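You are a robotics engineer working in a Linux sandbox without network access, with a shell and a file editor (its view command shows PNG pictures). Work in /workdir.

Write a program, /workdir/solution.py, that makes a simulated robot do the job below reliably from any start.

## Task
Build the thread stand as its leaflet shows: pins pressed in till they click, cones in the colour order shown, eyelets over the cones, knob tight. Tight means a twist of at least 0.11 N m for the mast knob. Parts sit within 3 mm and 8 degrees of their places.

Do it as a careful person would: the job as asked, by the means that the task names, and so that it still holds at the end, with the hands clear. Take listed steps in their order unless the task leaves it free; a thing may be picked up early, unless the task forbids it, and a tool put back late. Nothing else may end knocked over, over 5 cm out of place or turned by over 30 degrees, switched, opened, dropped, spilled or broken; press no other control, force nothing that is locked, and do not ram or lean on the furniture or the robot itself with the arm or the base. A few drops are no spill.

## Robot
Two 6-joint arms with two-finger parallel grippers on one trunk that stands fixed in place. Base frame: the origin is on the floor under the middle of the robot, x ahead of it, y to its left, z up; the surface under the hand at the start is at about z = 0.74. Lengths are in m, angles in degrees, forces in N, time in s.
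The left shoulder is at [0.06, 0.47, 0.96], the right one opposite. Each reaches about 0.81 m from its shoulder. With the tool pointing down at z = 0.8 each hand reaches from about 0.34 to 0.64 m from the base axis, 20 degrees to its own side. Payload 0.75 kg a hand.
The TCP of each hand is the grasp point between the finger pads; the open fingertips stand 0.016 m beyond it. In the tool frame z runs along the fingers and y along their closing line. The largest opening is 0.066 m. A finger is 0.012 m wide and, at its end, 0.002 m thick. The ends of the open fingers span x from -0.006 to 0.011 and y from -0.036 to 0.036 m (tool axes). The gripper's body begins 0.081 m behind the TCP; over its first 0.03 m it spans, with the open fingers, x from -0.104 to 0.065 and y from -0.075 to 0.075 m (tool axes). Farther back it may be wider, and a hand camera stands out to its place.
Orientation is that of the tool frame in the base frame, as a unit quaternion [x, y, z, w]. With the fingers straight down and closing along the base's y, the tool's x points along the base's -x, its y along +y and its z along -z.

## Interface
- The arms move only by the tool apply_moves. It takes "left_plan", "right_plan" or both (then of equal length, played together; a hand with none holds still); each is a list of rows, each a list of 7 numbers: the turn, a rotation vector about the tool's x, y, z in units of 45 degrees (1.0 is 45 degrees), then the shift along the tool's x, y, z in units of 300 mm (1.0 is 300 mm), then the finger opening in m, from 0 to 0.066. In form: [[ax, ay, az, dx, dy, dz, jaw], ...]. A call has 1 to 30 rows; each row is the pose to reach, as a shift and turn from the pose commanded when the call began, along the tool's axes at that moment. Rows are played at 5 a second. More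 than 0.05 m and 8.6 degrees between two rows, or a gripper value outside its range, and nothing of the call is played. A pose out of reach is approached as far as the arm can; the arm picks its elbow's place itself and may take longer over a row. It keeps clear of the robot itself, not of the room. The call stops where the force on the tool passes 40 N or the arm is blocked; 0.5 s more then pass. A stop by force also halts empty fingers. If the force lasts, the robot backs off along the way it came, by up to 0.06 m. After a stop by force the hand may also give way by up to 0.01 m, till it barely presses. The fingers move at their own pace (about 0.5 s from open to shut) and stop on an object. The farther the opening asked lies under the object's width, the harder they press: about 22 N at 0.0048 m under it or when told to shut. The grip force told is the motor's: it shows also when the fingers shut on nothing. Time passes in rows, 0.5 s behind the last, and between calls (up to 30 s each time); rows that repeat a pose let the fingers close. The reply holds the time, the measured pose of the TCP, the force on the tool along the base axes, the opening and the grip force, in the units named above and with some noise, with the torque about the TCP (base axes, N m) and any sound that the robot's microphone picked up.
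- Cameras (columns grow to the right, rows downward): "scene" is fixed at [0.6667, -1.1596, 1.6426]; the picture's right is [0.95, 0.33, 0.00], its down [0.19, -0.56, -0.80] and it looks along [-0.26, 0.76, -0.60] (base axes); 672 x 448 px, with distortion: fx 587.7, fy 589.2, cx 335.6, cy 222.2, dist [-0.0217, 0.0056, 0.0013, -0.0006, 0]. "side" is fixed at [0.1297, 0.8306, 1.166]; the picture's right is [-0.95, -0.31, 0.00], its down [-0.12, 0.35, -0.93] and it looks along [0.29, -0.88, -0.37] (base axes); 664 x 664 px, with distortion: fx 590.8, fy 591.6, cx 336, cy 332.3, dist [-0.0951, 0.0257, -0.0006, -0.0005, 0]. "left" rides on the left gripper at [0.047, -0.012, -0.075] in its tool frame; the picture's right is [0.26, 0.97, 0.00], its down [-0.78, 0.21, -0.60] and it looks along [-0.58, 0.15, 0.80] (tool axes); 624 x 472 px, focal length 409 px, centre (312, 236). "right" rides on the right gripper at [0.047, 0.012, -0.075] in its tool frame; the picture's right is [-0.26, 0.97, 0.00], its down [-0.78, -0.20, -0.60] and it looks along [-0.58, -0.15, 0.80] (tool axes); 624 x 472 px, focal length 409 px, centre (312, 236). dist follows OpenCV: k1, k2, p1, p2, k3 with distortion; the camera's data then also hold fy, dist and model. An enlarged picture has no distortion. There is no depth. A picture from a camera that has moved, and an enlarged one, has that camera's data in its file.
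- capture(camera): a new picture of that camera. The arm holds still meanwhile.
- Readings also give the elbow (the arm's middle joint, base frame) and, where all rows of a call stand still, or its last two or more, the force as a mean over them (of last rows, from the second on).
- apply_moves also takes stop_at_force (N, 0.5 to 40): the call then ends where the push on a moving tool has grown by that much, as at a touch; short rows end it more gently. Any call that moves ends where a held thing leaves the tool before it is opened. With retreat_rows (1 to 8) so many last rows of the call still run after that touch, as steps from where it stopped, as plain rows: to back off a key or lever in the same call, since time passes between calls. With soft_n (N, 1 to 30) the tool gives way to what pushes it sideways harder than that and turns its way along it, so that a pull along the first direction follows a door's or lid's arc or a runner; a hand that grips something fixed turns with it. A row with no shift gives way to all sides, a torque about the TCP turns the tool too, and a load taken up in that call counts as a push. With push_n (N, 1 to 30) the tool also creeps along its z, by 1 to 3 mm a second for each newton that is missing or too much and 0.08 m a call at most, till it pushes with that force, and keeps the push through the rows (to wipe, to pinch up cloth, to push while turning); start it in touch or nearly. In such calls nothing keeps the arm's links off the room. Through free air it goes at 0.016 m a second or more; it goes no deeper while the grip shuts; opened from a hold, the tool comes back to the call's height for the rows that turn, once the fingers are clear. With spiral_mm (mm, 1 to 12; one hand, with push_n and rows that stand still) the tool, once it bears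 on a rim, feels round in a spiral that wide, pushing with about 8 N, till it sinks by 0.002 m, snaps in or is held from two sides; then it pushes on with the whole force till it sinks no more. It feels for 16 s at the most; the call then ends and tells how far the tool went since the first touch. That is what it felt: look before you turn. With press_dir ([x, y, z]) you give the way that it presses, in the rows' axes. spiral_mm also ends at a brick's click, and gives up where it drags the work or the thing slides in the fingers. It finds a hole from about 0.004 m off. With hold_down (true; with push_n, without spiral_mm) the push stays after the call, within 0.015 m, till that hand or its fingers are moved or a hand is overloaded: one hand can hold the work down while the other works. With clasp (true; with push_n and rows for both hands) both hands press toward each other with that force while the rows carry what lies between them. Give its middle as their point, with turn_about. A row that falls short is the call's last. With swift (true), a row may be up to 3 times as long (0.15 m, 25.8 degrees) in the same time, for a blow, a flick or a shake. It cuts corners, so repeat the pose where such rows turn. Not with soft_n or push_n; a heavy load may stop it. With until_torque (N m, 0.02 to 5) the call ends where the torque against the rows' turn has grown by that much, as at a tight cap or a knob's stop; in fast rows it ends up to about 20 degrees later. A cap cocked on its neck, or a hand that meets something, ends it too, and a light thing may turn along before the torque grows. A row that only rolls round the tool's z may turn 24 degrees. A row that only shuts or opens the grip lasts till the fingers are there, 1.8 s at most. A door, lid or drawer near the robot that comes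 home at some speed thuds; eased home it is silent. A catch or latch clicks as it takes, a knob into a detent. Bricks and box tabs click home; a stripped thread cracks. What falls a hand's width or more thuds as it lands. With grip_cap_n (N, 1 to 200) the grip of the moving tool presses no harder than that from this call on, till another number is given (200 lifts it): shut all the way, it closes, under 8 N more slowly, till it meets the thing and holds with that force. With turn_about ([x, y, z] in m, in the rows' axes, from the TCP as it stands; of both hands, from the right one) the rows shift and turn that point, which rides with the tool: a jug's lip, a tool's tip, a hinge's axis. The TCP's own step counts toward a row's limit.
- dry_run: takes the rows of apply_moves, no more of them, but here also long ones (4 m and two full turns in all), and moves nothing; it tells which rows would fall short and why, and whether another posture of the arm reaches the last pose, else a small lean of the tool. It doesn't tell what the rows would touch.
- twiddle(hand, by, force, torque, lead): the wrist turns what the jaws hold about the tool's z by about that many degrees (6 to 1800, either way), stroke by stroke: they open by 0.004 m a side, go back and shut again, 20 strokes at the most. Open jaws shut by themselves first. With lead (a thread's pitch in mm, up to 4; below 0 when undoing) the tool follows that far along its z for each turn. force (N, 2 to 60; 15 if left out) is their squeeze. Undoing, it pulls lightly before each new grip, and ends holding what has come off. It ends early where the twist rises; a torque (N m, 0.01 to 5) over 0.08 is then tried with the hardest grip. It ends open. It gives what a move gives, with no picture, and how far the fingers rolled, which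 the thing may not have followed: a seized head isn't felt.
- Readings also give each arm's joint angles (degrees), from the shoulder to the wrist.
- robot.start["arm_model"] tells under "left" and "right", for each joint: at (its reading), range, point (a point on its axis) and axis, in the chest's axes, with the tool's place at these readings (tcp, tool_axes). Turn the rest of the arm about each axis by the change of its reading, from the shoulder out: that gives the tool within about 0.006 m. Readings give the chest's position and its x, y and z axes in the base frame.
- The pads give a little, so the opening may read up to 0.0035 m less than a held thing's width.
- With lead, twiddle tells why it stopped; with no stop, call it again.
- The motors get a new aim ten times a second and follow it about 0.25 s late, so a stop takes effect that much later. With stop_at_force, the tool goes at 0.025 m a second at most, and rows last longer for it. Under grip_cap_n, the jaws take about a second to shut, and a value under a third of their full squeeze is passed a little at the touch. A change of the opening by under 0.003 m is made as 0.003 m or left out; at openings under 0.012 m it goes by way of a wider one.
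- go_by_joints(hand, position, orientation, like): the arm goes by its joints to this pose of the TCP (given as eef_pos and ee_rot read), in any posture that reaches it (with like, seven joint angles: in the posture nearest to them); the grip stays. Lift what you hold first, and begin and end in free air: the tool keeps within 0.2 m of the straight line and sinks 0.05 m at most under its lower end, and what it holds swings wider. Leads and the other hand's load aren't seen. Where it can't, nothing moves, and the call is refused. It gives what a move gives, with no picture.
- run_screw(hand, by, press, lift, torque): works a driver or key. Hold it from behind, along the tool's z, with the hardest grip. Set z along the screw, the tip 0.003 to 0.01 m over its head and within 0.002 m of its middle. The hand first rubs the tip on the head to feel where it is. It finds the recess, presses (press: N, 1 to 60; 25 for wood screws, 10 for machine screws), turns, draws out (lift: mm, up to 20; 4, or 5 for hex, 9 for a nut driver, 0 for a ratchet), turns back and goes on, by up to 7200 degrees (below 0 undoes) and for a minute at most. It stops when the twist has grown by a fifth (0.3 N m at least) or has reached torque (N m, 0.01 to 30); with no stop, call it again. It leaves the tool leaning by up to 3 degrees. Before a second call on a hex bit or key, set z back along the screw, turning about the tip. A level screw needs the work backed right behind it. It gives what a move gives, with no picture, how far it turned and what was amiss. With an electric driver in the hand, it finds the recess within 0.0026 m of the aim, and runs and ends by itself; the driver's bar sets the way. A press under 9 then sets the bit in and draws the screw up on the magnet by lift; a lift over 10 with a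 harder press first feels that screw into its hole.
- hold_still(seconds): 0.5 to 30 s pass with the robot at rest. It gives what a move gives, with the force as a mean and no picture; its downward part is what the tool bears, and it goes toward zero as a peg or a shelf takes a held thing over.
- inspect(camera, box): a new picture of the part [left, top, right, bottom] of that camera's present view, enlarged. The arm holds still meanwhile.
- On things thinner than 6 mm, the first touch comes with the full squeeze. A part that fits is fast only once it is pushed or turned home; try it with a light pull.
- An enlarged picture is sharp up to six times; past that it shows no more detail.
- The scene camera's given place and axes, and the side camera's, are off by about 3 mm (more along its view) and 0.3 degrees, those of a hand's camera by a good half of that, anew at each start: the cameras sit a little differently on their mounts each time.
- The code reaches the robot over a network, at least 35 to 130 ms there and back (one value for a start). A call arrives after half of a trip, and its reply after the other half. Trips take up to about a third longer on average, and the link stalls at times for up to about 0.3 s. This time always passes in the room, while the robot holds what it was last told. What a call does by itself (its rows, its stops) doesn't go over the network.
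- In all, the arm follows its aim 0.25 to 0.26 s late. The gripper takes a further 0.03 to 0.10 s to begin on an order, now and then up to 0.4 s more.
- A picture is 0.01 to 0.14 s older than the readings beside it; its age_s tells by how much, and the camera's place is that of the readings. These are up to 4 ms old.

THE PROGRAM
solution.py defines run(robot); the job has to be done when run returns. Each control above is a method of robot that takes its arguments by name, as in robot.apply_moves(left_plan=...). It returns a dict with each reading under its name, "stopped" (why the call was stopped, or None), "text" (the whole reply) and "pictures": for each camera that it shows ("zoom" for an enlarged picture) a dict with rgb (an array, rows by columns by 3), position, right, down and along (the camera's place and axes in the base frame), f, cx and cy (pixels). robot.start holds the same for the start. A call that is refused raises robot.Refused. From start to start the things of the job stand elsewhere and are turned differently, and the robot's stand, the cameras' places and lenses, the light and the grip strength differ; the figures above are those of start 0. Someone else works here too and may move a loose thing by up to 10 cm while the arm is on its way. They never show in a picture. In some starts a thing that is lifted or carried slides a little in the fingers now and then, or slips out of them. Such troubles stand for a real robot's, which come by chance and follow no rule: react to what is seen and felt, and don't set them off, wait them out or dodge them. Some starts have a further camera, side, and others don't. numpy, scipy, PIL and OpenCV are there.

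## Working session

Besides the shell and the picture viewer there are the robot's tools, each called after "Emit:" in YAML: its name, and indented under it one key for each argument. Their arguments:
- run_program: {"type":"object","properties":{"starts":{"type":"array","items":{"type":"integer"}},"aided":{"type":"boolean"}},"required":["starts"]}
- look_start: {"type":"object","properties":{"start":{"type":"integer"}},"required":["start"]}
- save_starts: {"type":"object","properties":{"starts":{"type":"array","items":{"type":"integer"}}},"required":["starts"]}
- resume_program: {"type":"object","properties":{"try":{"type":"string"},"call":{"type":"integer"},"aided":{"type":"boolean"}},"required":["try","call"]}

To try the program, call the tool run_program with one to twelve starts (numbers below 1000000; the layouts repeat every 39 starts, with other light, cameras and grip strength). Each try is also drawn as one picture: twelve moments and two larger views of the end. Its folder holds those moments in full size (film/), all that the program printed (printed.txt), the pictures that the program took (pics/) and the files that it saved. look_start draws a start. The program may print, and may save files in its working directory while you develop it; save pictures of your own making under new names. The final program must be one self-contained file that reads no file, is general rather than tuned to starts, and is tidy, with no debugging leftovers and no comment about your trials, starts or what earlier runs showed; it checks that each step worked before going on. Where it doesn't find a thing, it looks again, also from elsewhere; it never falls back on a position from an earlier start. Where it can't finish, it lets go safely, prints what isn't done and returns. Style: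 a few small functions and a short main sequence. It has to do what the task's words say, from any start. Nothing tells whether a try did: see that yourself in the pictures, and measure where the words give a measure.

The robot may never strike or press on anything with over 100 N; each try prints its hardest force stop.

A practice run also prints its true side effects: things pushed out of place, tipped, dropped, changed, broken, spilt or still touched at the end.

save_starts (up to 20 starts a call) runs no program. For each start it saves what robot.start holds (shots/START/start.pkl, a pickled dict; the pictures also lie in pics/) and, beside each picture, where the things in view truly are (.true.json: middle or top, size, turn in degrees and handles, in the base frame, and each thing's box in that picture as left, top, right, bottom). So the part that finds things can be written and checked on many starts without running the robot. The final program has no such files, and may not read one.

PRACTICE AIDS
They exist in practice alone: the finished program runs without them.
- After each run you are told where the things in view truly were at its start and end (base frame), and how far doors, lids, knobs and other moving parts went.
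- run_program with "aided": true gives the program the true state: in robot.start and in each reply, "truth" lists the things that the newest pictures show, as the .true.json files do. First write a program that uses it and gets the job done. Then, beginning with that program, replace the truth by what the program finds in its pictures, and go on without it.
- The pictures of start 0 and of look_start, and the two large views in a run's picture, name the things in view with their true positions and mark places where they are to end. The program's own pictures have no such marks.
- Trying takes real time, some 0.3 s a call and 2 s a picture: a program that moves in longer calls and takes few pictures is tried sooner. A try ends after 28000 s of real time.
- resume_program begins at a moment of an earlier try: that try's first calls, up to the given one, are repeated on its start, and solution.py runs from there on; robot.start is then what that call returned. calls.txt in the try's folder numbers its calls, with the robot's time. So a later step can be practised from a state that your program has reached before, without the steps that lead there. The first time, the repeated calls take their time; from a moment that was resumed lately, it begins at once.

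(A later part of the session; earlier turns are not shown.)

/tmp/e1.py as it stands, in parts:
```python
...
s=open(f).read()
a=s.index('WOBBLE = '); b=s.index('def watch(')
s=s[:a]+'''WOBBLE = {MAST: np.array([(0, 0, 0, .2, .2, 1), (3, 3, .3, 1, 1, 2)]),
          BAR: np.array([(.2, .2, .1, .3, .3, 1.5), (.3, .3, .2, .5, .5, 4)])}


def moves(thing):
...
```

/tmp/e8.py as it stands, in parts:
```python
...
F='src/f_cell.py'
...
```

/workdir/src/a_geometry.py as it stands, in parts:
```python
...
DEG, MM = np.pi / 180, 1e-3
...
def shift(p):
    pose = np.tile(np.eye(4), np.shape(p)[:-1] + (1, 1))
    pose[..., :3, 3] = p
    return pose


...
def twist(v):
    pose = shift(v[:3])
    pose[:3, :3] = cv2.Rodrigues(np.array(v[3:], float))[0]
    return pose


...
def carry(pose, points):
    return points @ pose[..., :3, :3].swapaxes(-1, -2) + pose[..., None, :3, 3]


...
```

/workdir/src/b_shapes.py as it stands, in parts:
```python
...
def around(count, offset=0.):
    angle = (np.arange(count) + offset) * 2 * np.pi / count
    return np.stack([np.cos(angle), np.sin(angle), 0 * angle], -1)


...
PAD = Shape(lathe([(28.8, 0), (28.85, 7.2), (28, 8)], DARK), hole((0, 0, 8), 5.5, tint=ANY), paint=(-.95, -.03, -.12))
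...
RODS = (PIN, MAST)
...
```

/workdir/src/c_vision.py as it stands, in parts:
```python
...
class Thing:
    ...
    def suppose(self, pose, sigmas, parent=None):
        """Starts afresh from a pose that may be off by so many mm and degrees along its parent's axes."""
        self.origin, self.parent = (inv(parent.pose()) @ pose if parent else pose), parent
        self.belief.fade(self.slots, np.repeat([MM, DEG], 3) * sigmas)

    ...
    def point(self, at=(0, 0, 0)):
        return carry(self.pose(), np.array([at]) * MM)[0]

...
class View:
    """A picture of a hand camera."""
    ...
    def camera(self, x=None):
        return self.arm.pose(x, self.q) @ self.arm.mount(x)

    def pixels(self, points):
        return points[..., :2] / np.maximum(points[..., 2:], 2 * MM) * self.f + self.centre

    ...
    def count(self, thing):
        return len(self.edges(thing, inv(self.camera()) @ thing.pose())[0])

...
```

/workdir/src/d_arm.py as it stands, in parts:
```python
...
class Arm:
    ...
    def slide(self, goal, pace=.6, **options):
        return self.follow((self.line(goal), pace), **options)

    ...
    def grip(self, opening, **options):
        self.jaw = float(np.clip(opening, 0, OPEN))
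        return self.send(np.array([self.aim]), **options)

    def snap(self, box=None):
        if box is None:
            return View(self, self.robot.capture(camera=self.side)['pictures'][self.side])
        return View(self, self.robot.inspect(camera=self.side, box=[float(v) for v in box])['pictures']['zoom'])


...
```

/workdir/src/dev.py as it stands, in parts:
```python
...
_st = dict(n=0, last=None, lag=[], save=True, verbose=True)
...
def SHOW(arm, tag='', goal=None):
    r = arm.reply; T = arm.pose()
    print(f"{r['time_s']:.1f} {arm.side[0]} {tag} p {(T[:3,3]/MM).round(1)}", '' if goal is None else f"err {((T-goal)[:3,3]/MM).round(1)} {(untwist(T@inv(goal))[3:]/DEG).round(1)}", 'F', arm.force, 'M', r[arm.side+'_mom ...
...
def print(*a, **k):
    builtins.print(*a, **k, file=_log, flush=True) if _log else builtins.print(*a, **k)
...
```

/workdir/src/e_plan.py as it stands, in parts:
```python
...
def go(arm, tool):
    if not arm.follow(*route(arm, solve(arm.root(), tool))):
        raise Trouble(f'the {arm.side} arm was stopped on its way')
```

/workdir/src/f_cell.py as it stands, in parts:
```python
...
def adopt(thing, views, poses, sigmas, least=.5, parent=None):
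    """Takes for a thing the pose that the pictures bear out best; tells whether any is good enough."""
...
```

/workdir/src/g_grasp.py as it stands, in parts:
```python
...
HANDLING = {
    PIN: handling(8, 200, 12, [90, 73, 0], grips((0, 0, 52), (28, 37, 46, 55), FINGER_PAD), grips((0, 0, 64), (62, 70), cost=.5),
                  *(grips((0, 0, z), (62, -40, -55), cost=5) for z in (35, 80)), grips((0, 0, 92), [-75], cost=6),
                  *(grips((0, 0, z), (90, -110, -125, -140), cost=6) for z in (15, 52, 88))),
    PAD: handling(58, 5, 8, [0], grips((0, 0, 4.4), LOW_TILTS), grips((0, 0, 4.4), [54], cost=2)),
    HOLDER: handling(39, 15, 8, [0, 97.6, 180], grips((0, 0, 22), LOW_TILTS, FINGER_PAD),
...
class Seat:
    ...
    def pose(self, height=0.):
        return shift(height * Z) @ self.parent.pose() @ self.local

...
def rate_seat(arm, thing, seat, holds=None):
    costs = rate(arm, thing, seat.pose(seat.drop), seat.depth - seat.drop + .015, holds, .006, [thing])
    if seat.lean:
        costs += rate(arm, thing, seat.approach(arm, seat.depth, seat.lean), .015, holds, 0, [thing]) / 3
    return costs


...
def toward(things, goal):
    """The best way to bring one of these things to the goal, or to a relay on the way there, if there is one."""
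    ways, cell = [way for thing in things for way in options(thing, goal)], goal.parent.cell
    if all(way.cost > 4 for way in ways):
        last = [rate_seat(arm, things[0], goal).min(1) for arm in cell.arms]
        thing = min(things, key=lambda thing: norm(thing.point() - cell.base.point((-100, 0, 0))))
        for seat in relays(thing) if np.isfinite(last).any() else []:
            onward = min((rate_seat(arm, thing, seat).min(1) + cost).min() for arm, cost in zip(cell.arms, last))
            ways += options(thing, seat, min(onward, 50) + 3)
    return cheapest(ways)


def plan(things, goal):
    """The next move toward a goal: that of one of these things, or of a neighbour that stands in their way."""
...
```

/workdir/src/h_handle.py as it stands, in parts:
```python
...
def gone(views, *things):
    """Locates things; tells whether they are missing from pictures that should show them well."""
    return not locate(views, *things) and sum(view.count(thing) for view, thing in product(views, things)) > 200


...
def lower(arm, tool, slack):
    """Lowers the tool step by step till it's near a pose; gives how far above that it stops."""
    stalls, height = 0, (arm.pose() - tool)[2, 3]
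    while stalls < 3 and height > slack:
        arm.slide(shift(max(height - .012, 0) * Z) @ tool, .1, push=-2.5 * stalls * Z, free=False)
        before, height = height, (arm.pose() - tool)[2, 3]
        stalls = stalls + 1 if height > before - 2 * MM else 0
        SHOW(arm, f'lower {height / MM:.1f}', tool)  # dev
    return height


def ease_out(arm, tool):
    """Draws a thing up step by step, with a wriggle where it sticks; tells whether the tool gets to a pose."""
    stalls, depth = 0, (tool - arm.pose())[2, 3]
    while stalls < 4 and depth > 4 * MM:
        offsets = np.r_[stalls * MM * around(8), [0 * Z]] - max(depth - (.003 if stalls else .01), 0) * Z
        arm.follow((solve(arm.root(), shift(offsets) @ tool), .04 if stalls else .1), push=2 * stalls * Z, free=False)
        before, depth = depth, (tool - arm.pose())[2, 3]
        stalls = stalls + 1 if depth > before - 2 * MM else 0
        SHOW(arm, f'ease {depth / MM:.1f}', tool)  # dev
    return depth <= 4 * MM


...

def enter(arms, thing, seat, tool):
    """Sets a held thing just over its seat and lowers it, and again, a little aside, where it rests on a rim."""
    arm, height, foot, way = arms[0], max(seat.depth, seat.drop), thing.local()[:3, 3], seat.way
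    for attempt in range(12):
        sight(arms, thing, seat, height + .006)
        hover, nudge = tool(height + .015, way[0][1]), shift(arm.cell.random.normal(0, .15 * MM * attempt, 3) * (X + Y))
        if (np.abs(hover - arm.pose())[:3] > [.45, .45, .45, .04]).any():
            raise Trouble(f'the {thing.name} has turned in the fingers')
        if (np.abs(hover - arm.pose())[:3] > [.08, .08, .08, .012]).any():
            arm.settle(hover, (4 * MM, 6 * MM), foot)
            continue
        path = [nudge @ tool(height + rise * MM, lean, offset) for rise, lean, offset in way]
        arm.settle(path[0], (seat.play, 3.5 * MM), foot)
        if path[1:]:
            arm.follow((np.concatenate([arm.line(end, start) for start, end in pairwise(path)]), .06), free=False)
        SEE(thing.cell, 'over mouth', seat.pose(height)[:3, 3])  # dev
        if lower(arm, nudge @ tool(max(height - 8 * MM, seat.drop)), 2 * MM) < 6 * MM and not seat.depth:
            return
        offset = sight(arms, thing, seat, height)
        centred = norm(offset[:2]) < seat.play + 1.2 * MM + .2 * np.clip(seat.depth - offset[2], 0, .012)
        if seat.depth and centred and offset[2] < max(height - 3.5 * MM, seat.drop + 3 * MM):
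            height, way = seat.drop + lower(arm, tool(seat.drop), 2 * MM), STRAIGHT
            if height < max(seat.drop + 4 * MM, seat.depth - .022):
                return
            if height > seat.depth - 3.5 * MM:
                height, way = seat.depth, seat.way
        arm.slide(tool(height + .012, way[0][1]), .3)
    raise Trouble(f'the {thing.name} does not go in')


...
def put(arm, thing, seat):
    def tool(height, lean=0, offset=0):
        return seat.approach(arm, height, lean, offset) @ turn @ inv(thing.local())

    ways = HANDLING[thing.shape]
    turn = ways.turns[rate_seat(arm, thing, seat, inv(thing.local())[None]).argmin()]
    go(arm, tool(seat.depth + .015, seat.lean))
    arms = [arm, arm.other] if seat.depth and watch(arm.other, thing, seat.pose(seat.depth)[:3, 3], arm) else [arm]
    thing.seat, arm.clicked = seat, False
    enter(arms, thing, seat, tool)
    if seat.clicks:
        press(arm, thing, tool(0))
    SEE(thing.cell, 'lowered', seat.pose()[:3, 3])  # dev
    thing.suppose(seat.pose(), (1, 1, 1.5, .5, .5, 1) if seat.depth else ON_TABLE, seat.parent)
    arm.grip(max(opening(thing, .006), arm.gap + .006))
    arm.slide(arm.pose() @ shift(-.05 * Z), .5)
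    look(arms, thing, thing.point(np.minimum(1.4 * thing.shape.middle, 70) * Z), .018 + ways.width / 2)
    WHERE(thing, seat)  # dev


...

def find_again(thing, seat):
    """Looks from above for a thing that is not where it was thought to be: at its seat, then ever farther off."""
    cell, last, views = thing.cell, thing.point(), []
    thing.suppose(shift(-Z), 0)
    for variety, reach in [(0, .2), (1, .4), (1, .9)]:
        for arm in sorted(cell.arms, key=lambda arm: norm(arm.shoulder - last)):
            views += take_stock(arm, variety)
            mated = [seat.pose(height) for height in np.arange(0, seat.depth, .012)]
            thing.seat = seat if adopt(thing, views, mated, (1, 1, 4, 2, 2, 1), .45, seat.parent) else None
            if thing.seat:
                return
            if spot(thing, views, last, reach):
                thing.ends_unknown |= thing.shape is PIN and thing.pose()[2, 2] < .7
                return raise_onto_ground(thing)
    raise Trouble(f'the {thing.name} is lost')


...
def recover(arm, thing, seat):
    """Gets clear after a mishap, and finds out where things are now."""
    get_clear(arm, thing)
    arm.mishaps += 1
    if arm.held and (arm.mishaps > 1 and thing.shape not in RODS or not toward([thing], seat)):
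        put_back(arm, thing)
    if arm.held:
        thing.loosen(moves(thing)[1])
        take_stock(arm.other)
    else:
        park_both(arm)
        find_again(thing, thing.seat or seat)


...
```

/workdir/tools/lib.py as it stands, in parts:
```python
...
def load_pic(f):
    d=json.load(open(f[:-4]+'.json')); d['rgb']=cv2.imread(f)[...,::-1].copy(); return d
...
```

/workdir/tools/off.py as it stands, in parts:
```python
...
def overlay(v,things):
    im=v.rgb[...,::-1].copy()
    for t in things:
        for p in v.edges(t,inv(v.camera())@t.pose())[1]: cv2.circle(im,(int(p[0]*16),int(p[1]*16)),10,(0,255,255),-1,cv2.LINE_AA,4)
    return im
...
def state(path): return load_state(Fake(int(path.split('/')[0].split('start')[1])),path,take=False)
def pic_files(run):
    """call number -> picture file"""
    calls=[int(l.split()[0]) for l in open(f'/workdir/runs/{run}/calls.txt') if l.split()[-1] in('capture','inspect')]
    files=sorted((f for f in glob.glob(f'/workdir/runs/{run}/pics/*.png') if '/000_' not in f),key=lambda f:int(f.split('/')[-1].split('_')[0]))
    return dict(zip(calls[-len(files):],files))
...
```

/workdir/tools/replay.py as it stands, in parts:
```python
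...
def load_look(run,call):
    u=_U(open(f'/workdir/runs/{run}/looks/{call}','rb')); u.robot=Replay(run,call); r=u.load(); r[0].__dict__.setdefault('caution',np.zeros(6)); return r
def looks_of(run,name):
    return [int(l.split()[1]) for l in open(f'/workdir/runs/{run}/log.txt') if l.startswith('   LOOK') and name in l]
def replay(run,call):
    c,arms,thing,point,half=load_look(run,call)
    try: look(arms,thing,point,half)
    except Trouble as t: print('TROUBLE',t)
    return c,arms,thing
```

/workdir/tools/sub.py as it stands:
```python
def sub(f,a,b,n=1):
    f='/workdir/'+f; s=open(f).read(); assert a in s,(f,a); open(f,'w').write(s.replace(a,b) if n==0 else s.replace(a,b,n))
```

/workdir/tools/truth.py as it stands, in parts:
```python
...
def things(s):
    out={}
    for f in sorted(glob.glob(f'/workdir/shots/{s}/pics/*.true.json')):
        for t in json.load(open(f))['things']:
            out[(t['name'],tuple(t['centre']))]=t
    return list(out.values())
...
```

```bash
cd /workdir; cat > /tmp/ed1.py <<'E'
exec(open('tools/sub.py').read())
H='src/h_handle.py'
sub(H,'''    """Lowers the tool step by step till it's near a pose; gives how far above that it stops."""
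    stalls, height = 0, (arm.pose() - tool)[2, 3]
    while stalls < 3 and height > slack:
        arm.slide(shift(max(height - .012, 0) * Z) @ tool, .1, push=-2.5 * stalls * Z, free=False)
        before, height = height, (arm.pose() - tool)[2, 3]
        stalls = stalls + 1 if height > before - 2 * MM else 0
        SHOW(arm, f'lower {height / MM:.1f}', tool)  # dev
    return height
''','''    """Lowers the tool step by step till it's near a pose, and eases off if it is held up; gives how far above it stops."""
    stalls, height = 0, (arm.pose() - tool)[2, 3]
    while stalls < 3 and height > slack:
        arm.slide(shift(max(height - .012, 0) * Z) @ tool, .1, push=-2.5 * stalls * Z, free=False)
        before, height = height, min(height, (arm.pose() - tool)[2, 3])
        stalls = stalls + 1 if height > before - 2 * MM else 0
        SHOW(arm, f'lower {height / MM:.1f}', tool)  # dev
    if stalls:
        arm.slide(arm.pose(), .1, free=False)
        SHOW(arm, 'eased', tool)  # dev
    return min(height, (arm.pose() - tool)[2, 3])
''')
sub(H,'''        before, depth = depth, (tool - arm.pose())[2, 3]
''','''        before, depth = depth, min(depth, (tool - arm.pose())[2, 3])
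''')
sub(H,'''def enter(arms, thing, seat, tool):''','''def askew(thing):
    """Whether a held thing, other than a rod, has swung too far between the fingers to be set on anything."""
    return thing.shape not in RODS and abs(thing.belief.x[thing.slots][4]) > 15 * DEG


def enter(arms, thing, seat, tool):''')
sub(H,'''        if (np.abs(hover - arm.pose())[:3] > [.45, .45, .45, .04]).any():''','''        if seat.depth and askew(thing) or (np.abs(hover - arm.pose())[:3] > [.45, .45, .45, .04]).any():''')
sub(H,'''    if arm.held and (arm.mishaps > 1 and thing.shape not in RODS or not toward([thing], seat)):''','''    if arm.held and (askew(thing) or arm.mishaps > 1 and thing.shape not in RODS or not toward([thing], seat)):''')
sub(H,'''    go(arm, tool(seat.depth + .015, seat.lean))
''','''    go(arm, tool(seat.depth + .015, seat.lean))
    if thing.squash < .85:
        arm.grip(.87 * ways.width)
        SHOW(arm, 'relieved')  # dev
''')
G='src/g_grasp.py'
sub(G,'''        last = [rate_seat(arm, things[0], goal).min(1) for arm in cell.arms]''','''        last = [rate_seat(arm, things[0], goal).min(1) + HANDLING[things[0].shape].costs for arm in cell.arms]''')
E
python /tmp/ed1.py; cat tools/lib.py | head -30; grep -n "STATE mishap\|Trying\|STATE s" runs/056_start123/log.txt; ls runs/056_start123/pics | tail -42 | tr '\n' ' '
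```

```text
import glob,sys,pickle
for f in sorted(glob.glob('/workdir/src/?_*.py'))+['/workdir/src/dev.py']: exec(compile(open(f).read(),f,'exec'))
sys.path.insert(0,'/workdir/tools'); from mont import mont
import json
def load_pic(f):
    d=json.load(open(f[:-4]+'.json')); d['rgb']=cv2.imread(f)[...,::-1].copy(); return d
class Fake:
    def __init__(s,n): s.start=pickle.load(open(f'/workdir/shots/{n%39}/start.pkl','rb'))
_st['save']=False
2:STATE s0 call 37
123:STATE s1 call 81
232:STATE s2 call 127
364:STATE s3 call 169
471:STATE s4 call 213
673:STATE s5 call 244
853:STATE s6 call 275
953:Trying again: the felt pad slipped out.
957:STATE mishap1181 call 293
2612:Trying FAILED STEP the felt pad is lost
580_right.json 580_right.png 583_right.json 583_right.png 585_right.json 585_right.png 587_right.json 587_right.png 589_right.json 589_right.png 591_right.json 591_right.png 592_zoom.json 592_zoom.png 594_right.json 594_right.png 595_zoom.json 595_zoom.png 597_right.json 597_right.png 598_zoom.json 598_zoom.png 600_right.json 600_right.png 601_zoom.json 601_zoom.png 603_left.json 603_left.png 604_zoom.json 604_zoom.png 608_right.json 608_right.png 609_zoom.json 609_zoom.png 611_right.json 611_right.png 612_zoom.json 612_zoom.png 614_right.json 614_right.png 615_zoom.json 615_zoom.png 
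```

```bash
cd /workdir; cat > /tmp/ed2.py <<'E'
exec(open('tools/sub.py').read())
H='src/h_handle.py'
sub(H,'''def find_again(thing, seat):''','''def on_seat(thing, seat, views):
    """Finds a thing that has dropped onto its seat, all the way or part of it, or that hangs askew at the mouth."""
    mated = [seat.pose(height) for height in np.arange(0, seat.depth, .012)]
    hung = [seat.pose(seat.depth - .004) @ twist(np.r_[0 * Z, 35 * DEG * way]) for way in around(8) if thing.shape is PAD]
    return (adopt(thing, views, mated, (1, 1, 4, 2, 2, 1), .45, seat.parent)
            or adopt(thing, views, hung, (2, 2, 3, 10, 10, 1), .45, seat.parent))


def find_again(thing, seat):''')
sub(H,'''            mated = [seat.pose(height) for height in np.arange(0, seat.depth, .012)]
            thing.seat = seat if adopt(thing, views, mated, (1, 1, 4, 2, 2, 1), .45, seat.parent) else None
''','''            thing.seat = seat if on_seat(thing, seat, views) else None
''')
E
python /tmp/ed2.py; sed -n 940,1000p runs/056_start123/log.txt | cut -c1-200; cat tools/replay.py | head -3; grep -n "def state\|def pic_files" -A8 tools/*.py | head -40
```

```text
   fit 1173 l felt pad share 0.72 n 70 w 1.1 d [-2.6  0.2 -2. ] [1.1 0.5 0.2] sd [0.19 0.06 0.13 0.2  0.22 1.1 ] 
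   fit 1174 r felt pad share 0.61 n 65 w 3.6 d [-2.   2.   0.2] [-0.4 -0.5  0.6] sd [0.33 0.47 0.08 0.12 0.13 1.02] 
   fit 1175 l felt pad share 0.70 n 69 w 1.4 d [ 0.8  0.1 -0.6] [0.  0.  0.1] sd [0.16 0.06 0.11 0.11 0.12 0.93] 
   fit 1176 r felt pad share 0.51 n 65 w 2.7 d [-2.2  3.1 -0.5] [-0.  -0.1 -0.2] sd [0.51 0.71 0.14 0.1  0.11 0.92] 
   fit 1177 l felt pad share 0.70 n 70 w 1.2 d [ 0.4 -0.  -0.3] [0.2 0.5 0. ] sd [0.19 0.06 0.13 0.15 0.22 0.88] 
   fit 1178 r felt pad share 0.65 n 65 w 3.2 d [-1.8  2.  -0.2] [-0.2 -0.5  0.2] sd [0.31 0.44 0.08 0.11 0.12 0.84] 
   fit 1179 l felt pad share 0.68 n 69 w 1.4 d [ 0.8  0.1 -0.6] [0.  0.  0.1] sd [0.16 0.06 0.11 0.1  0.11 0.82] 
   fit 1180 r felt pad share 0.52 n 65 w 3.0 d [-2.3  3.3 -0.6] [-0.  -0.1 -0.1] sd [0.51 0.68 0.14 0.1  0.11 0.81] 
   locate felt pad [0.52 0.68 0.65 0.7 ] [67. 69. 67. 70.] own [ 3.4  0.1 -0.2 -1.2  0.1 -0.4]
   where felt pad [ 1.   6.2 96.5] lean [-0.5  0.2] yaw -119.2 sd [0.22 0.17 0.19] own [ 3.4  0.2 -0.2 -1.  -0.  -0.1]
505.1 l settle p [443.9 165.  869.3] err [-1.5  1.  -2. ] [0.2 0.3 0.2] F [-0.5  0.9  0.2] M [0.05, -0.04, -0.01] gap 0.0517 3.1  
506.9 l settle p [444.8 163.2 872.5] err [-0.6 -0.8  1.1] [-0.1 -0.3 -0.2] F [ 0.4 -0.3  2. ] M [0.06, 0.04, -0.01] gap 0.0517 3.1  
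509.6 l STOPPED p [445.7 163.6 871.5]  F [ 1.  -0.5 -0.1] M [0.01, 0.04, -0.01] gap 0.0411 0.3 stopped in row 6 (left hand): the held thing left the tool; the commanded pose is now the measured one {'
Trying again: the felt pad slipped out.
509.6 l MISHAP felt pad p [445.7 163.6 871.5]  F [ 1.  -0.5 -0.1] M [0.01, 0.04, -0.01] gap 0.0411 0.3 stopped in row 6 (left hand): the held thing left the tool; the commanded pose is now the measure
   believed [445. 163. 850.] text: time_s: 509.6 left_eef_pos: [0.4434, 0.1655, 0.8722] left_ee_rot: [0.829, 0.479, -0.258, 0.128] left_contact_force: [1.0, -0.5, -0.1] left_moment: [0.01, 0.04, -0.01
   truth []
STATE mishap1181 call 293
   fit 1182 l base share 0.88 n 221 w 1.1 d [-0.3  0.1  0.7] [-0.  -0.  -0.1] sd [0.2  0.24 0.32 0.04 0.05 0.06] 
   fit 1183 l base share 0.75 n 219 w 1.5 d [-0.2  0.3  0. ] [-0.  0. -0.] sd [0.17 0.14 0.29 0.04 0.05 0.05] 
   fit 1184 l base share 0.75 n 195 w 0.6 d [ 0.  -0.1  0.1] [ 0. -0. -0.] sd [0.2  0.15 0.35 0.05 0.04 0.04] 
   fit 1185 l base share 0.70 n 155 w 1.8 d [0.4 0.3 0.4] [-0. -0. -0.] sd [0.1  0.36 0.37 0.03 0.04 0.04] 
   fit 1186 l base share 0.88 n 219 w 0.7 d [-0.2  0.1  0.3] [-0. -0. -0.] sd [0.19 0.21 0.31 0.04 0.04 0.05] 
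   fit 1187 l base share 0.75 n 219 w 1.0 d [-0.1  0.2 -0. ] [ 0.  0. -0.] sd [0.17 0.13 0.28 0.04 0.04 0.04] 
   fit 1188 l base share 0.75 n 195 w 0.5 d [-0.  -0.1  0.1] [ 0. -0. -0.] sd [0.19 0.14 0.34 0.04 0.04 0.04] 
   fit 1189 l base share 0.70 n 155 w 1.2 d [0.2 0.3 0.4] [-0. -0.  0.] sd [0.09 0.33 0.35 0.03 0.04 0.04] 
   locate base [0.88 0.75 0.75 0.7 ] [220. 218. 195. 155.] own [ 0.7 10.8 -0.3 -0.  -0.1 -0.7]
   fit 1190 l rack share 0.89 n 215 w 1.6 d [ 0.6 -0.3 -0.4] [-0.  -0.  -0.3] sd [0.17 0.83 0.57 0.04 0.05 0.1 ] 
   fit 1191 l rack share 0.90 n 159 w 1.0 d [-0.  -0.3 -0.2] [ 0. -0.  0.] sd [0.47 0.59 0.62 0.04 0.05 0.09] 
   fit 1192 l rack share 0.79 n 14 w 1.1 d [-0.   0.3 -0.1] [ 0. -0.  0.] sd [0.52 0.9  0.71 0.04 0.05 0.09] 
   fit rack not in view
   fit 1193 l rack share 0.87 n 215 w 0.5 d [-0.   0.3 -0.2] [ 0. -0. -0.] sd [0.16 0.8  0.57 0.04 0.05 0.07] 
   fit 1194 l rack share 0.90 n 160 w 0.6 d [-0.  -0.1 -0. ] [ 0. -0. -0.] sd [0.45 0.59 0.59 0.04 0.05 0.07] 
   fit 1195 l rack share 0.79 n 14 w 0.9 d [-0.   0.3 -0.1] [ 0. -0.  0.] sd [0.51 0.89 0.7  0.04 0.05 0.07] 
   fit rack not in view
   locate rack [0.87 0.9  0.79 0.  ] [215. 158.  13.   0.] own [-12.  -41.1  -0.2  -0.1   0.1   2.7]
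   fit 1196 l felt pad share 0.19 n 42 w 1.2 d [-0.1  0.2 -4.8] [-0.1 -0.4  0. ] sd [1.9  1.29 3.12 1.93 1.96 1.41] FAIL
   fit 1197 l felt pad share 0.12 n 70 w 2.0 d [0.  0.5 7.7] [ 0.7 -0.8 -0. ] sd [1.59 0.76 2.88 1.77 1.76 1.41] FAIL
   fit 1198 l felt pad share 0.10 n 58 w 0.6 d [ 0.5 -0.2  1.7] [ 0.1  0.3 -0. ] sd [1.69 0.93 3.32 1.96 1.97 1.41] FAIL
   fit 1199 l felt pad share 0.35 n 35 w 1.3 d [ 0.2 -0.1 -5.5] [-0.3  0.5  0. ] sd [1.69 0.43 3.02 1.88 1.39 1.41] FAIL
   fit 1200 l felt pad share 0.10 n 26 w 2.2 d [-0.8  1.  -7.7] [ 0.1 -0.3  0. ] sd [0.44 1.19 3.25 1.99 1.98 1.41] FAIL
   fit 1201 l felt pad share 0.07 n 67 w 3.7 d [ 1.5  0.4 13.5] [ 0.3  1.1 -0. ] sd [1.9  1.22 3.02 1.89 1.88 1.41] FAIL
   fit 1202 l felt pad share 0.11 n 70 w 0.8 d [-0.2  0.1 -3.2] [ 0. -0.  0.] sd [1.6  0.78 2.88 1.8  1.84 1.41] FAIL
   fit 1203 l felt pad share 0.07 n 53 w 2.1 d [0.6 1.4 5.9] [-0.8  0.3 -0. ] sd [1.76 0.44 2.99 1.93 1.97 1.41] FAIL
   fit 1204 l felt pad share 0.09 n 53 w 1.7 d [0.9 1.1 4. ] [ 0.2  0.4 -0. ] sd [1.67 0.87 2.93 1.82 1.92 1.41] FAIL
   fit 1205 l felt pad share 0.05 n 39 w 1.8 d [ 1.3  0.6 -4.5] [ 0.3  0.  -0. ] sd [0.42 1.21 3.14 1.99 2.   1.41] FAIL
   fit 1206 l felt pad share 0.11 n 54 w 3.6 d [ 1.4 -0.1 13. ] [-0.3  1.  -0. ] sd [1.59 0.37 2.78 1.81 1.93 1.41] FAIL
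   fit 1207 l felt pad share 0.11 n 69 w 1.2 d [-0.3 -0.6 -3.9] [ 0.7 -0.2  0. ] sd [1.55 0.8  2.91 1.86 1.96 1.41] FAIL
   fit 1208 l felt pad share 0.08 n 68 w 2.7 d [ 0.7  0.1 10.4] [-0.4  0.6 -0. ] sd [1.9  1.15 2.78 1.86 1.73 1.41] FAIL
   fit 1209 l felt pad share 0.14 n 51 w 1.7 d [0.9 0.5 4.2] [-0.2  1.8 -0. ] sd [1.66 0.9  2.77 1.88 1.39 1.41] FAIL
   fit 1210 l felt pad share 0.02 n 46 w 0.8 d [-0.8  0.1 -1.3] [-0.1 -0.3  0. ] sd [0.52 1.28 4.48 2.   1.98 1.41] FAIL
   fit 1211 l felt pad share 0.13 n 68 w 1.0 d [-0.6  1.   1.4] [-1.1 -0.8  0. ] sd [1.83 1.23 2.74 1.84 1.8  1.41] FAIL
   fit 1212 l felt pad share 0.21 n 70 w 4.3 d [-0.5  3.4  9.8] [-0.2  1.6 -0. ] sd [1.33 0.79 2.42 1.66 1.45 1.41] FAIL
   fit 1213 l felt pad share 0.06 n 50 w 1.6 d [-0.   0.2 -6.1] [ 0.   1.3 -0. ] sd [1.65 0.94 2.86 1.92 1.62 1.41] FAIL
   fit 1214 l felt pad share 0.04 n 49 w 0.8 d [-0.8 -0.2  0. ] [ 0.  -0.4  0. ] sd [0.47 1.28 4.51 2.   1.97 1.41] FAIL
   fit 1215 l felt pad share 0.17 n 53 w 2.4 d [-0.4 -0.8  7.6] [ 0.9 -2.6 -0. ] sd [1.58 0.4  2.54 1.87 1.33 1.41] FAIL
   fit 1216 l felt pad share 0.14 n 69 w 2.9 d [-2.   1.1 -7.7] [-1.6 -1.9  0. ] sd [1.74 1.24 2.51 1.5  1.81 1.41] FAIL
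   fit 1217 l felt pad share 0.25 n 54 w 3.6 d [ 0.7 -1.5 11.8] [ 2.2 -1.3  0.1] sd [1.52 0.25 2.47 1.57 1.76 1.41] FAIL
   fit 1218 l felt pad share 0.26 n 72 w 2.9 d [-1.3  2.6 -0.1] [-0.4  1.1  0. ] sd [1.31 0.77 2.43 1.57 1.37 1.41] FAIL
   fit 1219 l felt pad share 0.08 n 52 w 3.5 d [ -1.6  -0.3 -12.6] [ 0.2 -0.5  0. ] sd [1.69 0.98 2.96 1.93 1.89 1.41] FAIL
   fit 1220 l felt pad share 0.00 n 58 w 6.4 d [-0.8  0.2 26.9] [3.1 0.8 0.2] sd [0.11 0.36 0.87 0.88 0.98 1.41] FAIL
exec(open('/workdir/tools/off.py').read())
class Replay(Fake):
    def __init__(s,run,call): Fake.__init__(s,int(run.split('start')[1])); s.files,s.n=pic_files(run),call
tools/an24.py:2:def state(c,tag):
tools/an24.py-3-    for a in c.arms:
tools/an24.py-4-        x=c.belief.x; sd=np.sqrt(np.diag(c.belief.cov)); u=np.repeat([MM,DEG],3)
tools/an24.py-5-        print('   ',tag,a.side[0],'off',(x[a.offset_slots]/DEG).round(1),'flex',(x[a.flex_slots]/DEG).round(2),'mount',(x[a.mount_slots]/u).round(1),'root',(x[a.root_slots]/u).round(1))
tools/an24.py-6-for run in ['016_start1','016_start12']:
tools/an24.py-7-    _st['verbose']=False; _st['adopt']=True
tools/an24.py-8-    c=offline(run); t0=time.time(); print(run); state(c,'0')
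tools/an24.py-9-    S=sightings(c,c.views[:2]+c.views[6:8],BASE,np.eye(4),np.array([.47,0,0]),(.2,.25))
tools/an24.py-10-    S=[P if P[0,0]>0 else P@shift(.036*X)@spin(2,np.pi) for P in S[:5]]
--
tools/off.py:42:def state(path): return load_state(Fake(int(path.split('/')[0].split('start')[1])),path,take=False)
tools/off.py:43:def pic_files(run):
tools/off.py-44-    """call number -> picture file"""
tools/off.py-45-    calls=[int(l.split()[0]) for l in open(f'/workdir/runs/{run}/calls.txt') if l.split()[-1] in('capture','inspect')]
tools/off.py-46-    files=sorted((f for f in glob.glob(f'/workdir/runs/{run}/pics/*.png') if '/000_' not in f),key=lambda f:int(f.split('/')[-1].split('_')[0]))
tools/off.py-47-    return dict(zip(calls[-len(files):],files))
tools/off.py-48-def showcal(c,tag=''):
tools/off.py-49-    b=c.belief; f=lambda v,u:' '.join(f'{x:5.2f}' for x in v/u); U=np.repeat([MM,DEG],3)
tools/off.py-50-    for a in c.arms: print(f'{tag:10}',a.side[0],'off',f(b.x[a.offset_slots],DEG),'| flex',f(b.x[a.flex_slots][1:],DEG),'| mount',f(b.x[a.mount_slots],U),'| root',f(b.x[a.root_slots][1:5],U[1:5]),flush=True)
```

```bash
cd /workdir; cat > /tmp/t1.py <<'E'
exec(open('/workdir/tools/replay.py').read())
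_st.update(save=False,verbose=False,adopt=True,locate=False)
run='056_start123'; c=state(run+'/mishap1181'); F=pic_files(run); side={a.side:a for a in c.arms}
views=[View(side[F[k].split('_')[-1][:-4]],load_pic(F[k])) for k in sorted(F) if 294<=k<=316 and 'zoom' not in F[k]]
for v in views: v.other_hand=(np.zeros((1,3)),np.zeros(1))
print(len(views))
pad=[p for p in c.pads if p.seat and not p.placed][0]; seat=pad.seat
pad.suppose(shift(-Z),0); t0=time.time()
print(on_seat(pad,seat,views),time.time()-t0); T=inv(seat.pose())@pad.pose(); print(T[:3,3]/MM,np.arccos(T[2,2])/DEG)
best=sorted(views,key=lambda v:-v.count(pad))[:4]; ims=[]
for v in best:
    im=overlay(v,[pad]); u=v.pixels(carry(inv(v.camera()),pad.point()[None]))[0].astype(int); u=np.clip(u,100,np.array([524,372])); ims.append(cv2.resize(im[u[1]-100:u[1]+100,u[0]-100:u[0]+100],None,fx=2,fy=2))
cv2.imwrite('view/a.png',np.hstack(ims))
pad.seat=seat
print(plan([pad],seat))
E
OMP_NUM_THREADS=1 python /tmp/t1.py
```

```text
9
   adopt felt pad [(-0.6, [0, 0]), (-0.6, [0, 0]), (-0.6, [0, 0]), (-0.6, [0, 0]), (-0.6, [0, 0]), (-0.06, [-1, 0]), (-0.07, [-1, 1]), (-0.04, [-1, 1])]
   adopt felt pad [(-0.04, [-1, 2]), (-0.07, [-1, 2]), (1.22, [-1, 1]), (1.14, [-1, 1]), (1.15, [-1, 1]), (-0.12, [-1, 2]), (-0.07, [-1, 2]), (-0.04, [-1, 2])]
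True 4.757000684738159
[-0.669  0.769 80.196] 39.58495908962623
Way(cost=np.float64(0.23358226693827777), thing=<__main__.Thing object at 0x7f529efb3c50>, arm=<__main__.Arm object at 0x7f529eef7e00>, grip=np.int64(1), seat=<__main__.Seat object at 0x7f529e68c380>)
```

View /workdir/view/a.png

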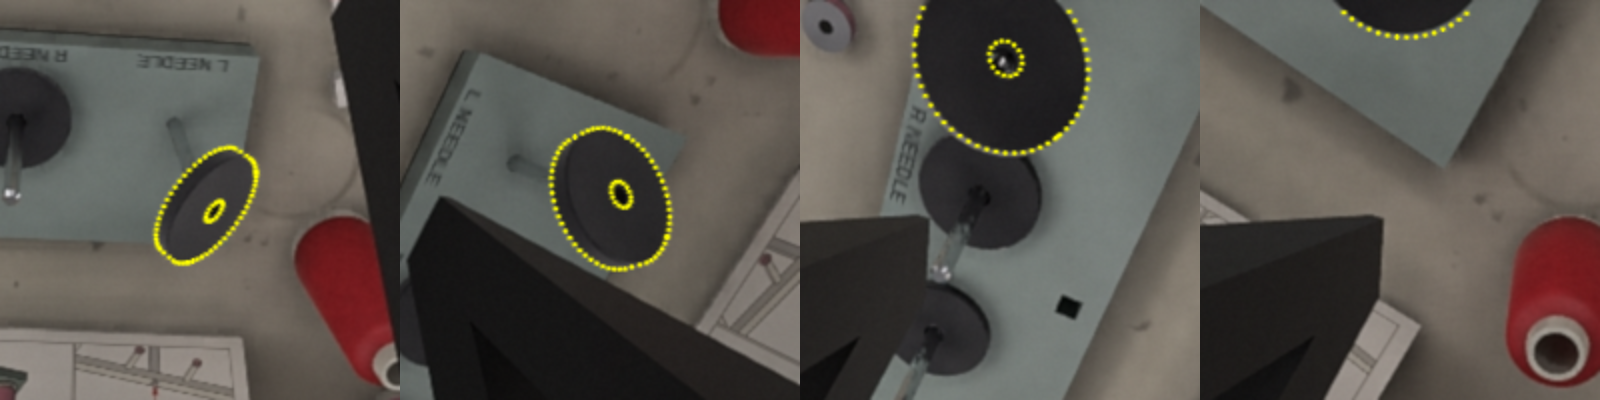

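```bash
cd /workdir; cat > /tmp/t2.py <<'E'
exec(open('/workdir/tools/replay.py').read())
_st.update(save=False,verbose=False,adopt=False,locate=False)
for run in sorted(os.path.basename(r) for r in glob.glob('/workdir/runs/056_*')):
    for call in looks_of(run,'knob'):
        c,arms,thing,point,half=load_look(run,call)
        if thing.parent not in c.arms or not thing.seat or thing.seat.parent is not c.mast: continue
        views=[a.snap() for a in arms[::-1]]; out=[]
        x,cov=c.belief.x.copy(),c.belief.cov.copy(); o=c.mast.origin.copy()
        for dz in (0,.006,.011,.017,-.011):
            c.belief.x,c.belief.cov=x.copy(),cov.copy(); c.mast.origin=shift(dz*Z)@o; _st['located']=[]
            g=gone(views,c.mast,c.bar); out.append(f"{dz*1000:.0f}: {[round(s[1],2) for s in _st['located']]} {'GONE' if g else ''}")
        print(run,call,len(arms),' | '.join(out).replace('np.float64',''),flush=True)
E
OMP_NUM_THREADS=1 timeout 550 python /tmp/t2.py
```

```text
056_start101 878 2 0: [(0.77)]  | 6: [(0.42), (0.49), (0.44), (0.39)]  | 11: [(0.32), (0.3), (0.4), (0.24)]  | 17: [(0.19), (0.25), (0.25), (0.24)]  | -11: [(0.27), (0.26), (0.42), (0.2)] 
056_start101 885 2 0: [(0.77)]  | 6: [(0.41), (0.42), (0.47), (0.31)]  | 11: [(0.27), (0.37), (0.37), (0.44)]  | 17: [(0.16), (0.16), (0.18), (0.18)] GONE | -11: [(0.2), (0.2), (0.35), (0.2)] GONE
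056_start106 984 2 0: [(0.75)]  | 6: [(0.44), (0.45), (0.35), (0.26)]  | 11: [(0.26), (0.25), (0.2), (0.34)]  | 17: [(0.23), (0.17), (0.19), (0.25)]  | -11: [(0.18), (0.17), (0.34), (0.07)] GONE
056_start106 990 2 0: [(0.76)]  | 6: [(0.26), (0.25), (0.29), (0.27)]  | 11: [(0.26), (0.26), (0.25), (0.28)]  | 17: [(0.25), (0.25), (0.27), (0.25)]  | -11: [(0.18), (0.31), (0.32), (0.13)] 
056_start115 876 2 0: [(0.75)]  | 6: [(0.33), (0.42), (0.33), (0.41)]  | 11: [(0.17), (0.17), (0.17), (0.17)] GONE | 17: [(0.16), (0.16), (0.18), (0.18)] GONE | -11: [(0.15), (0.15), (0.32), (0.22)] GONE
056_start115 885 2 0: [(0.74)]  | 6: [(0.34), (0.43), (0.35), (0.42)]  | 11: [(0.17), (0.23), (0.25), (0.17)]  | 17: [(0.17), (0.17), (0.17), (0.29)] GONE | -11: [(0.15), (0.15), (0.17), (0.25)] GONE
056_start115 890 2 0: [(0.74)]  | 6: [(0.44), (0.43), (0.46), (0.44)]  | 11: [(0.17), (0.17), (0.3), (0.19)] GONE | 17: [(0.18), (0.18), (0.18), (0.18)] GONE | -11: [(0.19), (0.22), (0.2), (0.2)] 
056_start115 896 2 0: [(0.69), (0.68), (0.68), (0.7)]  | 6: [(0.41), (0.42), (0.43), (0.44)]  | 11: [(0.25), (0.25), (0.27), (0.25)]  | 17: [(0.17), (0.16), (0.25), (0.24)] GONE | -11: [(0.17), (0.17), (0.3), (0.36)] GONE
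056_start124 781 2 0: [(0.17), (0.17), (0.77)]  | 6: [(0.15), (0.15), (0.07), (0.34)] GONE | 11: [(0.0), (0.0), (0.17), (0.17)] GONE | 17: [(0.0), (0.0), (0.07), (0.07)] GONE | -11: [(0.0), (0.0), (0.08), (0.08)] GONE
056_start124 786 2 0: [(0.68), (0.71)]  | 6: [(0.22), (0.1), (0.35), (0.38)]  | 11: [(0.0), (0.0), (0.0), (0.0)] GONE | 17: [(0.0), (0.0), (0.33), (0.0)] GONE | -11: [(0.0), (0.0), (0.1), (0.15)] GONE
056_start124 798 2 0: [(0.72)]  | 6: [(0.17), (0.1), (0.21), (0.18)] GONE | 11: [(0.0), (0.0), (0.18), (0.11)] GONE | 17: [(0.0), (0.0), (0.1), (0.1)] GONE | -11: [(0.0), (0.0), (0.0), (0.0)] GONE
056_start124 803 2 0: [(0.72)]  | 6: [(0.15), (0.09), (0.08), (0.27)] GONE | 11: [(0.0), (0.0), (0.0), (0.0)] GONE | 17: [(0.0), (0.0), (0.0), (0.0)] GONE | -11: [(0.0), (0.0), (0.12), (0.14)] GONE
056_start124 810 2 0: [(0.68), (0.69), (0.64), (0.68)]  | 6: [(0.25), (0.11), (0.27), (0.27)]  | 11: [(0.0), (0.0), (0.09), (0.09)] GONE | 17: [(0.0), (0.0), (0.0), (0.0)] GONE | -11: [(0.0), (0.0), (0.17), (0.1)] GONE
056_start127 925 2 0: [(0.77)]  | 6: [(0.38), (0.42), (0.13), (0.61)]  | 11: [(0.06), (0.05), (0.27), (0.27)] GONE | 17: [(0.0), (0.0), (0.0), (0.0)] GONE | -11: [(0.06), (0.06), (0.22), (0.28)] GONE
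056_start127 936 2 0: [(0.77)]  | 6: [(0.13), (0.13), (0.07), (0.42)] GONE | 11: [(0.0), (0.0), (0.0), (0.25)] GONE | 17: [(0.08), (0.08), (0.14), (0.0)] GONE | -11: [(0.07), (0.07), (0.26), (0.24)] GONE
056_start127 941 2 0: [(0.16), (0.17), (0.2), (0.31)] GONE | 6: [(0.28), (0.23), (0.17), (0.19)]  | 11: [(0.67), (0.56), (0.1), (0.55)]  | 17: [(0.24), (0.3), (0.57), (0.75)]  | -11: [(0.0), (0.0), (0.15), (0.08)] GONE
056_start127 950 2 0: [(0.0), (0.0), (0.31), (0.3)] GONE | 6: [(0.16), (0.16), (0.22), (0.17)] GONE | 11: [(0.23), (0.31), (0.08), (0.25)]  | 17: [(0.6), (0.67), (0.46), (0.71)]  | -11: [(0.07), (0.07), (0.21), (0.07)] GONE
056_start127 1122 2 0: [(0.0), (0.0), (0.0), (0.0)] GONE | 6: [(0.06), (0.06), (0.08), (0.08)] GONE | 11: [(0.08), (0.08), (0.0), (0.0)] GONE | 17: [(0.0), (0.0), (0.0), (0.0)] GONE | -11: [(0.0), (0.0), (0.1), (0.2)] GONE
056_start127 1178 2 0: [(0.1), (0.1), (0.0), (0.0)] GONE | 6: [(0.0), (0.0), (0.12), (0.17)] GONE | 11: [(0.0), (0.0), (0.0), (0.0)] GONE | 17: [(0.07), (0.07), (0.0), (0.0)] GONE | -11: [(0.15), (0.16), (0.15), (0.14)] GONE
056_start127 1207 2 0: [(0.1), (0.1), (0.0), (0.0)] GONE | 6: [(0.07), (0.07), (0.0), (0.0)] GONE | 11: [(0.06), (0.06), (0.0), (0.0)] GONE | 17: [(0.0), (0.0), (0.0), (0.0)] GONE | -11: [(0.0), (0.0), (0.06), (0.06)] GONE
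056_start127 1259 2 0: [(0.0), (0.0), (0.0), (0.0)] GONE | 6: [(0.0), (0.0), (0.09), (0.09)] GONE | 11: [(0.0), (0.0), (0.18), (0.2)] GONE | 17: [(0.06), (0.06), (0.0), (0.0)] GONE | -11: [(0.0), (0.0), (0.06), (0.06)] GONE
056_start127 1288 2 0: [(0.0), (0.0), (0.06), (0.06)] GONE | 6: [(0.0), (0.0), (0.07), (0.07)] GONE | 11: [(0.0), (0.0), (0.0), (0.07)] GONE | 17: [(0.0), (0.0), (0.08), (0.08)] GONE | -11: [(0.07), (0.07), (0.07), (0.07)] GONE
056_start127 1341 2 0: [(0.07), (0.09), (0.0), (0.0)] GONE | 6: [(0.1), (0.1), (0.24), (0.24)] GONE | 11: [(0.19), (0.13), (0.1), (0.17)] GONE | 17: [(0.07), (0.07), (0.09), (0.09)] GONE | -11: [(0.06), (0.06), (0.16), (0.08)] GONE
056_start127 1372 2 0: [(0.07), (0.07), (0.0), (0.0)] GONE | 6: [(0.0), (0.0), (0.0), (0.0)] GONE | 11: [(0.06), (0.06), (0.1), (0.1)] GONE | 17: [(0.0), (0.0), (0.0), (0.0)] GONE | -11: [(0.0), (0.0), (0.08), (0.08)] GONE
056_start127 1425 2 0: [(0.0), (0.0), (0.0), (0.0)] GONE | 6: [(0.0), (0.0), (0.0), (0.0)] GONE | 11: [(0.0), (0.0), (0.0), (0.0)] GONE | 17: [(0.0), (0.0), (0.0), (0.0)] GONE | -11: [(0.0), (0.0), (0.08), (0.08)] GONE
056_start127 1456 2 0: [(0.07), (0.07), (0.0), (0.0)] GONE | 6: [(0.07), (0.14), (0.08), (0.08)] GONE | 11: [(0.1), (0.0), (0.0), (0.0)] GONE | 17: [(0.08), (0.06), (0.08), (0.14)] GONE | -11: [(0.16), (0.17), (0.08), (0.08)] GONE
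056_start132 891 2 0: [(0.82)]  | 6: [(0.47), (0.42), (0.48), (0.4)]  | 11: [(0.4), (0.38), (0.37), (0.4)]  | 17: [(0.4), (0.17), (0.44), (0.38)]  | -11: [(0.19), (0.34), (0.35), (0.43)] 
056_start132 898 2 0: [(0.8)]  | 6: [(0.45), (0.45), (0.44), (0.43)]  | 11: [(0.42), (0.42), (0.38), (0.45)]  | 17: [(0.26), (0.27), (0.19), (0.17)]  | -11: [(0.16), (0.16), (0.16), (0.24)] GONE
056_start134 846 2 0: [(0.77)]  | 6: [(0.44), (0.46), (0.57), (0.49)]  | 11: [(0.37), (0.36), (0.48), (0.5)]  | 17: [(0.31), (0.17), (0.33), (0.17)]  | -11: [(0.38), (0.38), (0.37), (0.32)] 
056_start134 854 2 0: [(0.76)]  | 6: [(0.47), (0.43), (0.46), (0.42)]  | 11: [(0.31), (0.41), (0.31), (0.44)]  | 17: [(0.3), (0.3), (0.31), (0.3)]  | -11: [(0.3), (0.32), (0.26), (0.26)] 
056_start134 859 2 0: [(0.76)]  | 6: [(0.31), (0.3), (0.48), (0.36)]  | 11: [(0.45), (0.44), (0.48), (0.3)]  | 17: [(0.2), (0.2), (0.29), (0.28)] GONE | -11: [(0.34), (0.35), (0.33), (0.29)] 
056_start134 868 2 0: [(0.73)]  | 6: [(0.49), (0.45), (0.61), (0.45)]  | 11: [(0.47), (0.57), (0.46), (0.25)]  | 17: [(0.3), (0.3), (0.31), (0.3)]  | -11: [(0.28), (0.4), (0.41), (0.26)] 
056_start135 853 2 0: [(0.81)]  | 6: [(0.38), (0.38), (0.49), (0.6)]  | 11: [(0.0), (0.0), (0.0), (0.0)] GONE | 17: [(0.06), (0.06), (0.0), (0.0)] GONE | -11: [(0.08), (0.08), (0.25), (0.13)] GONE
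056_start135 865 2 0: [(0.68), (0.71)]  | 6: [(0.17), (0.17), (0.2), (0.28)] GONE | 11: [(0.0), (0.0), (0.16), (0.16)] GONE | 17: [(0.0), (0.0), (0.08), (0.08)] GONE | -11: [(0.0), (0.0), (0.0), (0.0)] GONE
056_start135 870 2 0: [(0.77)]  | 6: [(0.24), (0.25), (0.51), (0.29)]  | 11: [(0.0), (0.0), (0.08), (0.08)] GONE | 17: [(0.06), (0.06), (0.07), (0.07)] GONE | -11: [(0.06), (0.06), (0.14), (0.1)] GONE
056_start135 878 2 0: [(0.67), (0.7), (0.7), (0.71)]  | 6: [(0.07), (0.14), (0.27), (0.0)] GONE | 11: [(0.0), (0.0), (0.14), (0.25)] GONE | 17: [(0.0), (0.0), (0.12), (0.12)] GONE | -11: [(0.0), (0.0), (0.0), (0.0)] GONE
056_start137 951 2 0: [(0.76)]  | 6: [(0.44), (0.47), (0.49), (0.29)]  | 11: [(0.33), (0.34), (0.35), (0.39)]  | 17: [(0.17), (0.17), (0.37), (0.17)] GONE | -11: [(0.22), (0.22), (0.39), (0.45)] 
056_start137 961 2 0: [(0.71)]  | 6: [(0.29), (0.17), (0.34), (0.2)]  | 11: [(0.17), (0.17), (0.17), (0.17)] GONE | 17: [(0.18), (0.18), (0.18), (0.18)] GONE | -11: [(0.32), (0.32), (0.33), (0.34)] 
056_start137 966 2 0: [(0.74)]  | 6: [(0.43), (0.44), (0.41), (0.46)]  | 11: [(0.36), (0.36), (0.31), (0.17)]  | 17: [(0.17), (0.17), (0.32), (0.3)] GONE | -11: [(0.15), (0.15), (0.18), (0.13)] GONE
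056_start137 975 2 0: [(0.77)]  | 6: [(0.39), (0.39), (0.32), (0.38)]  | 11: [(0.18), (0.17), (0.17), (0.3)] GONE | 17: [(0.18), (0.18), (0.17), (0.17)] GONE | -11: [(0.31), (0.33), (0.32), (0.28)] 
```

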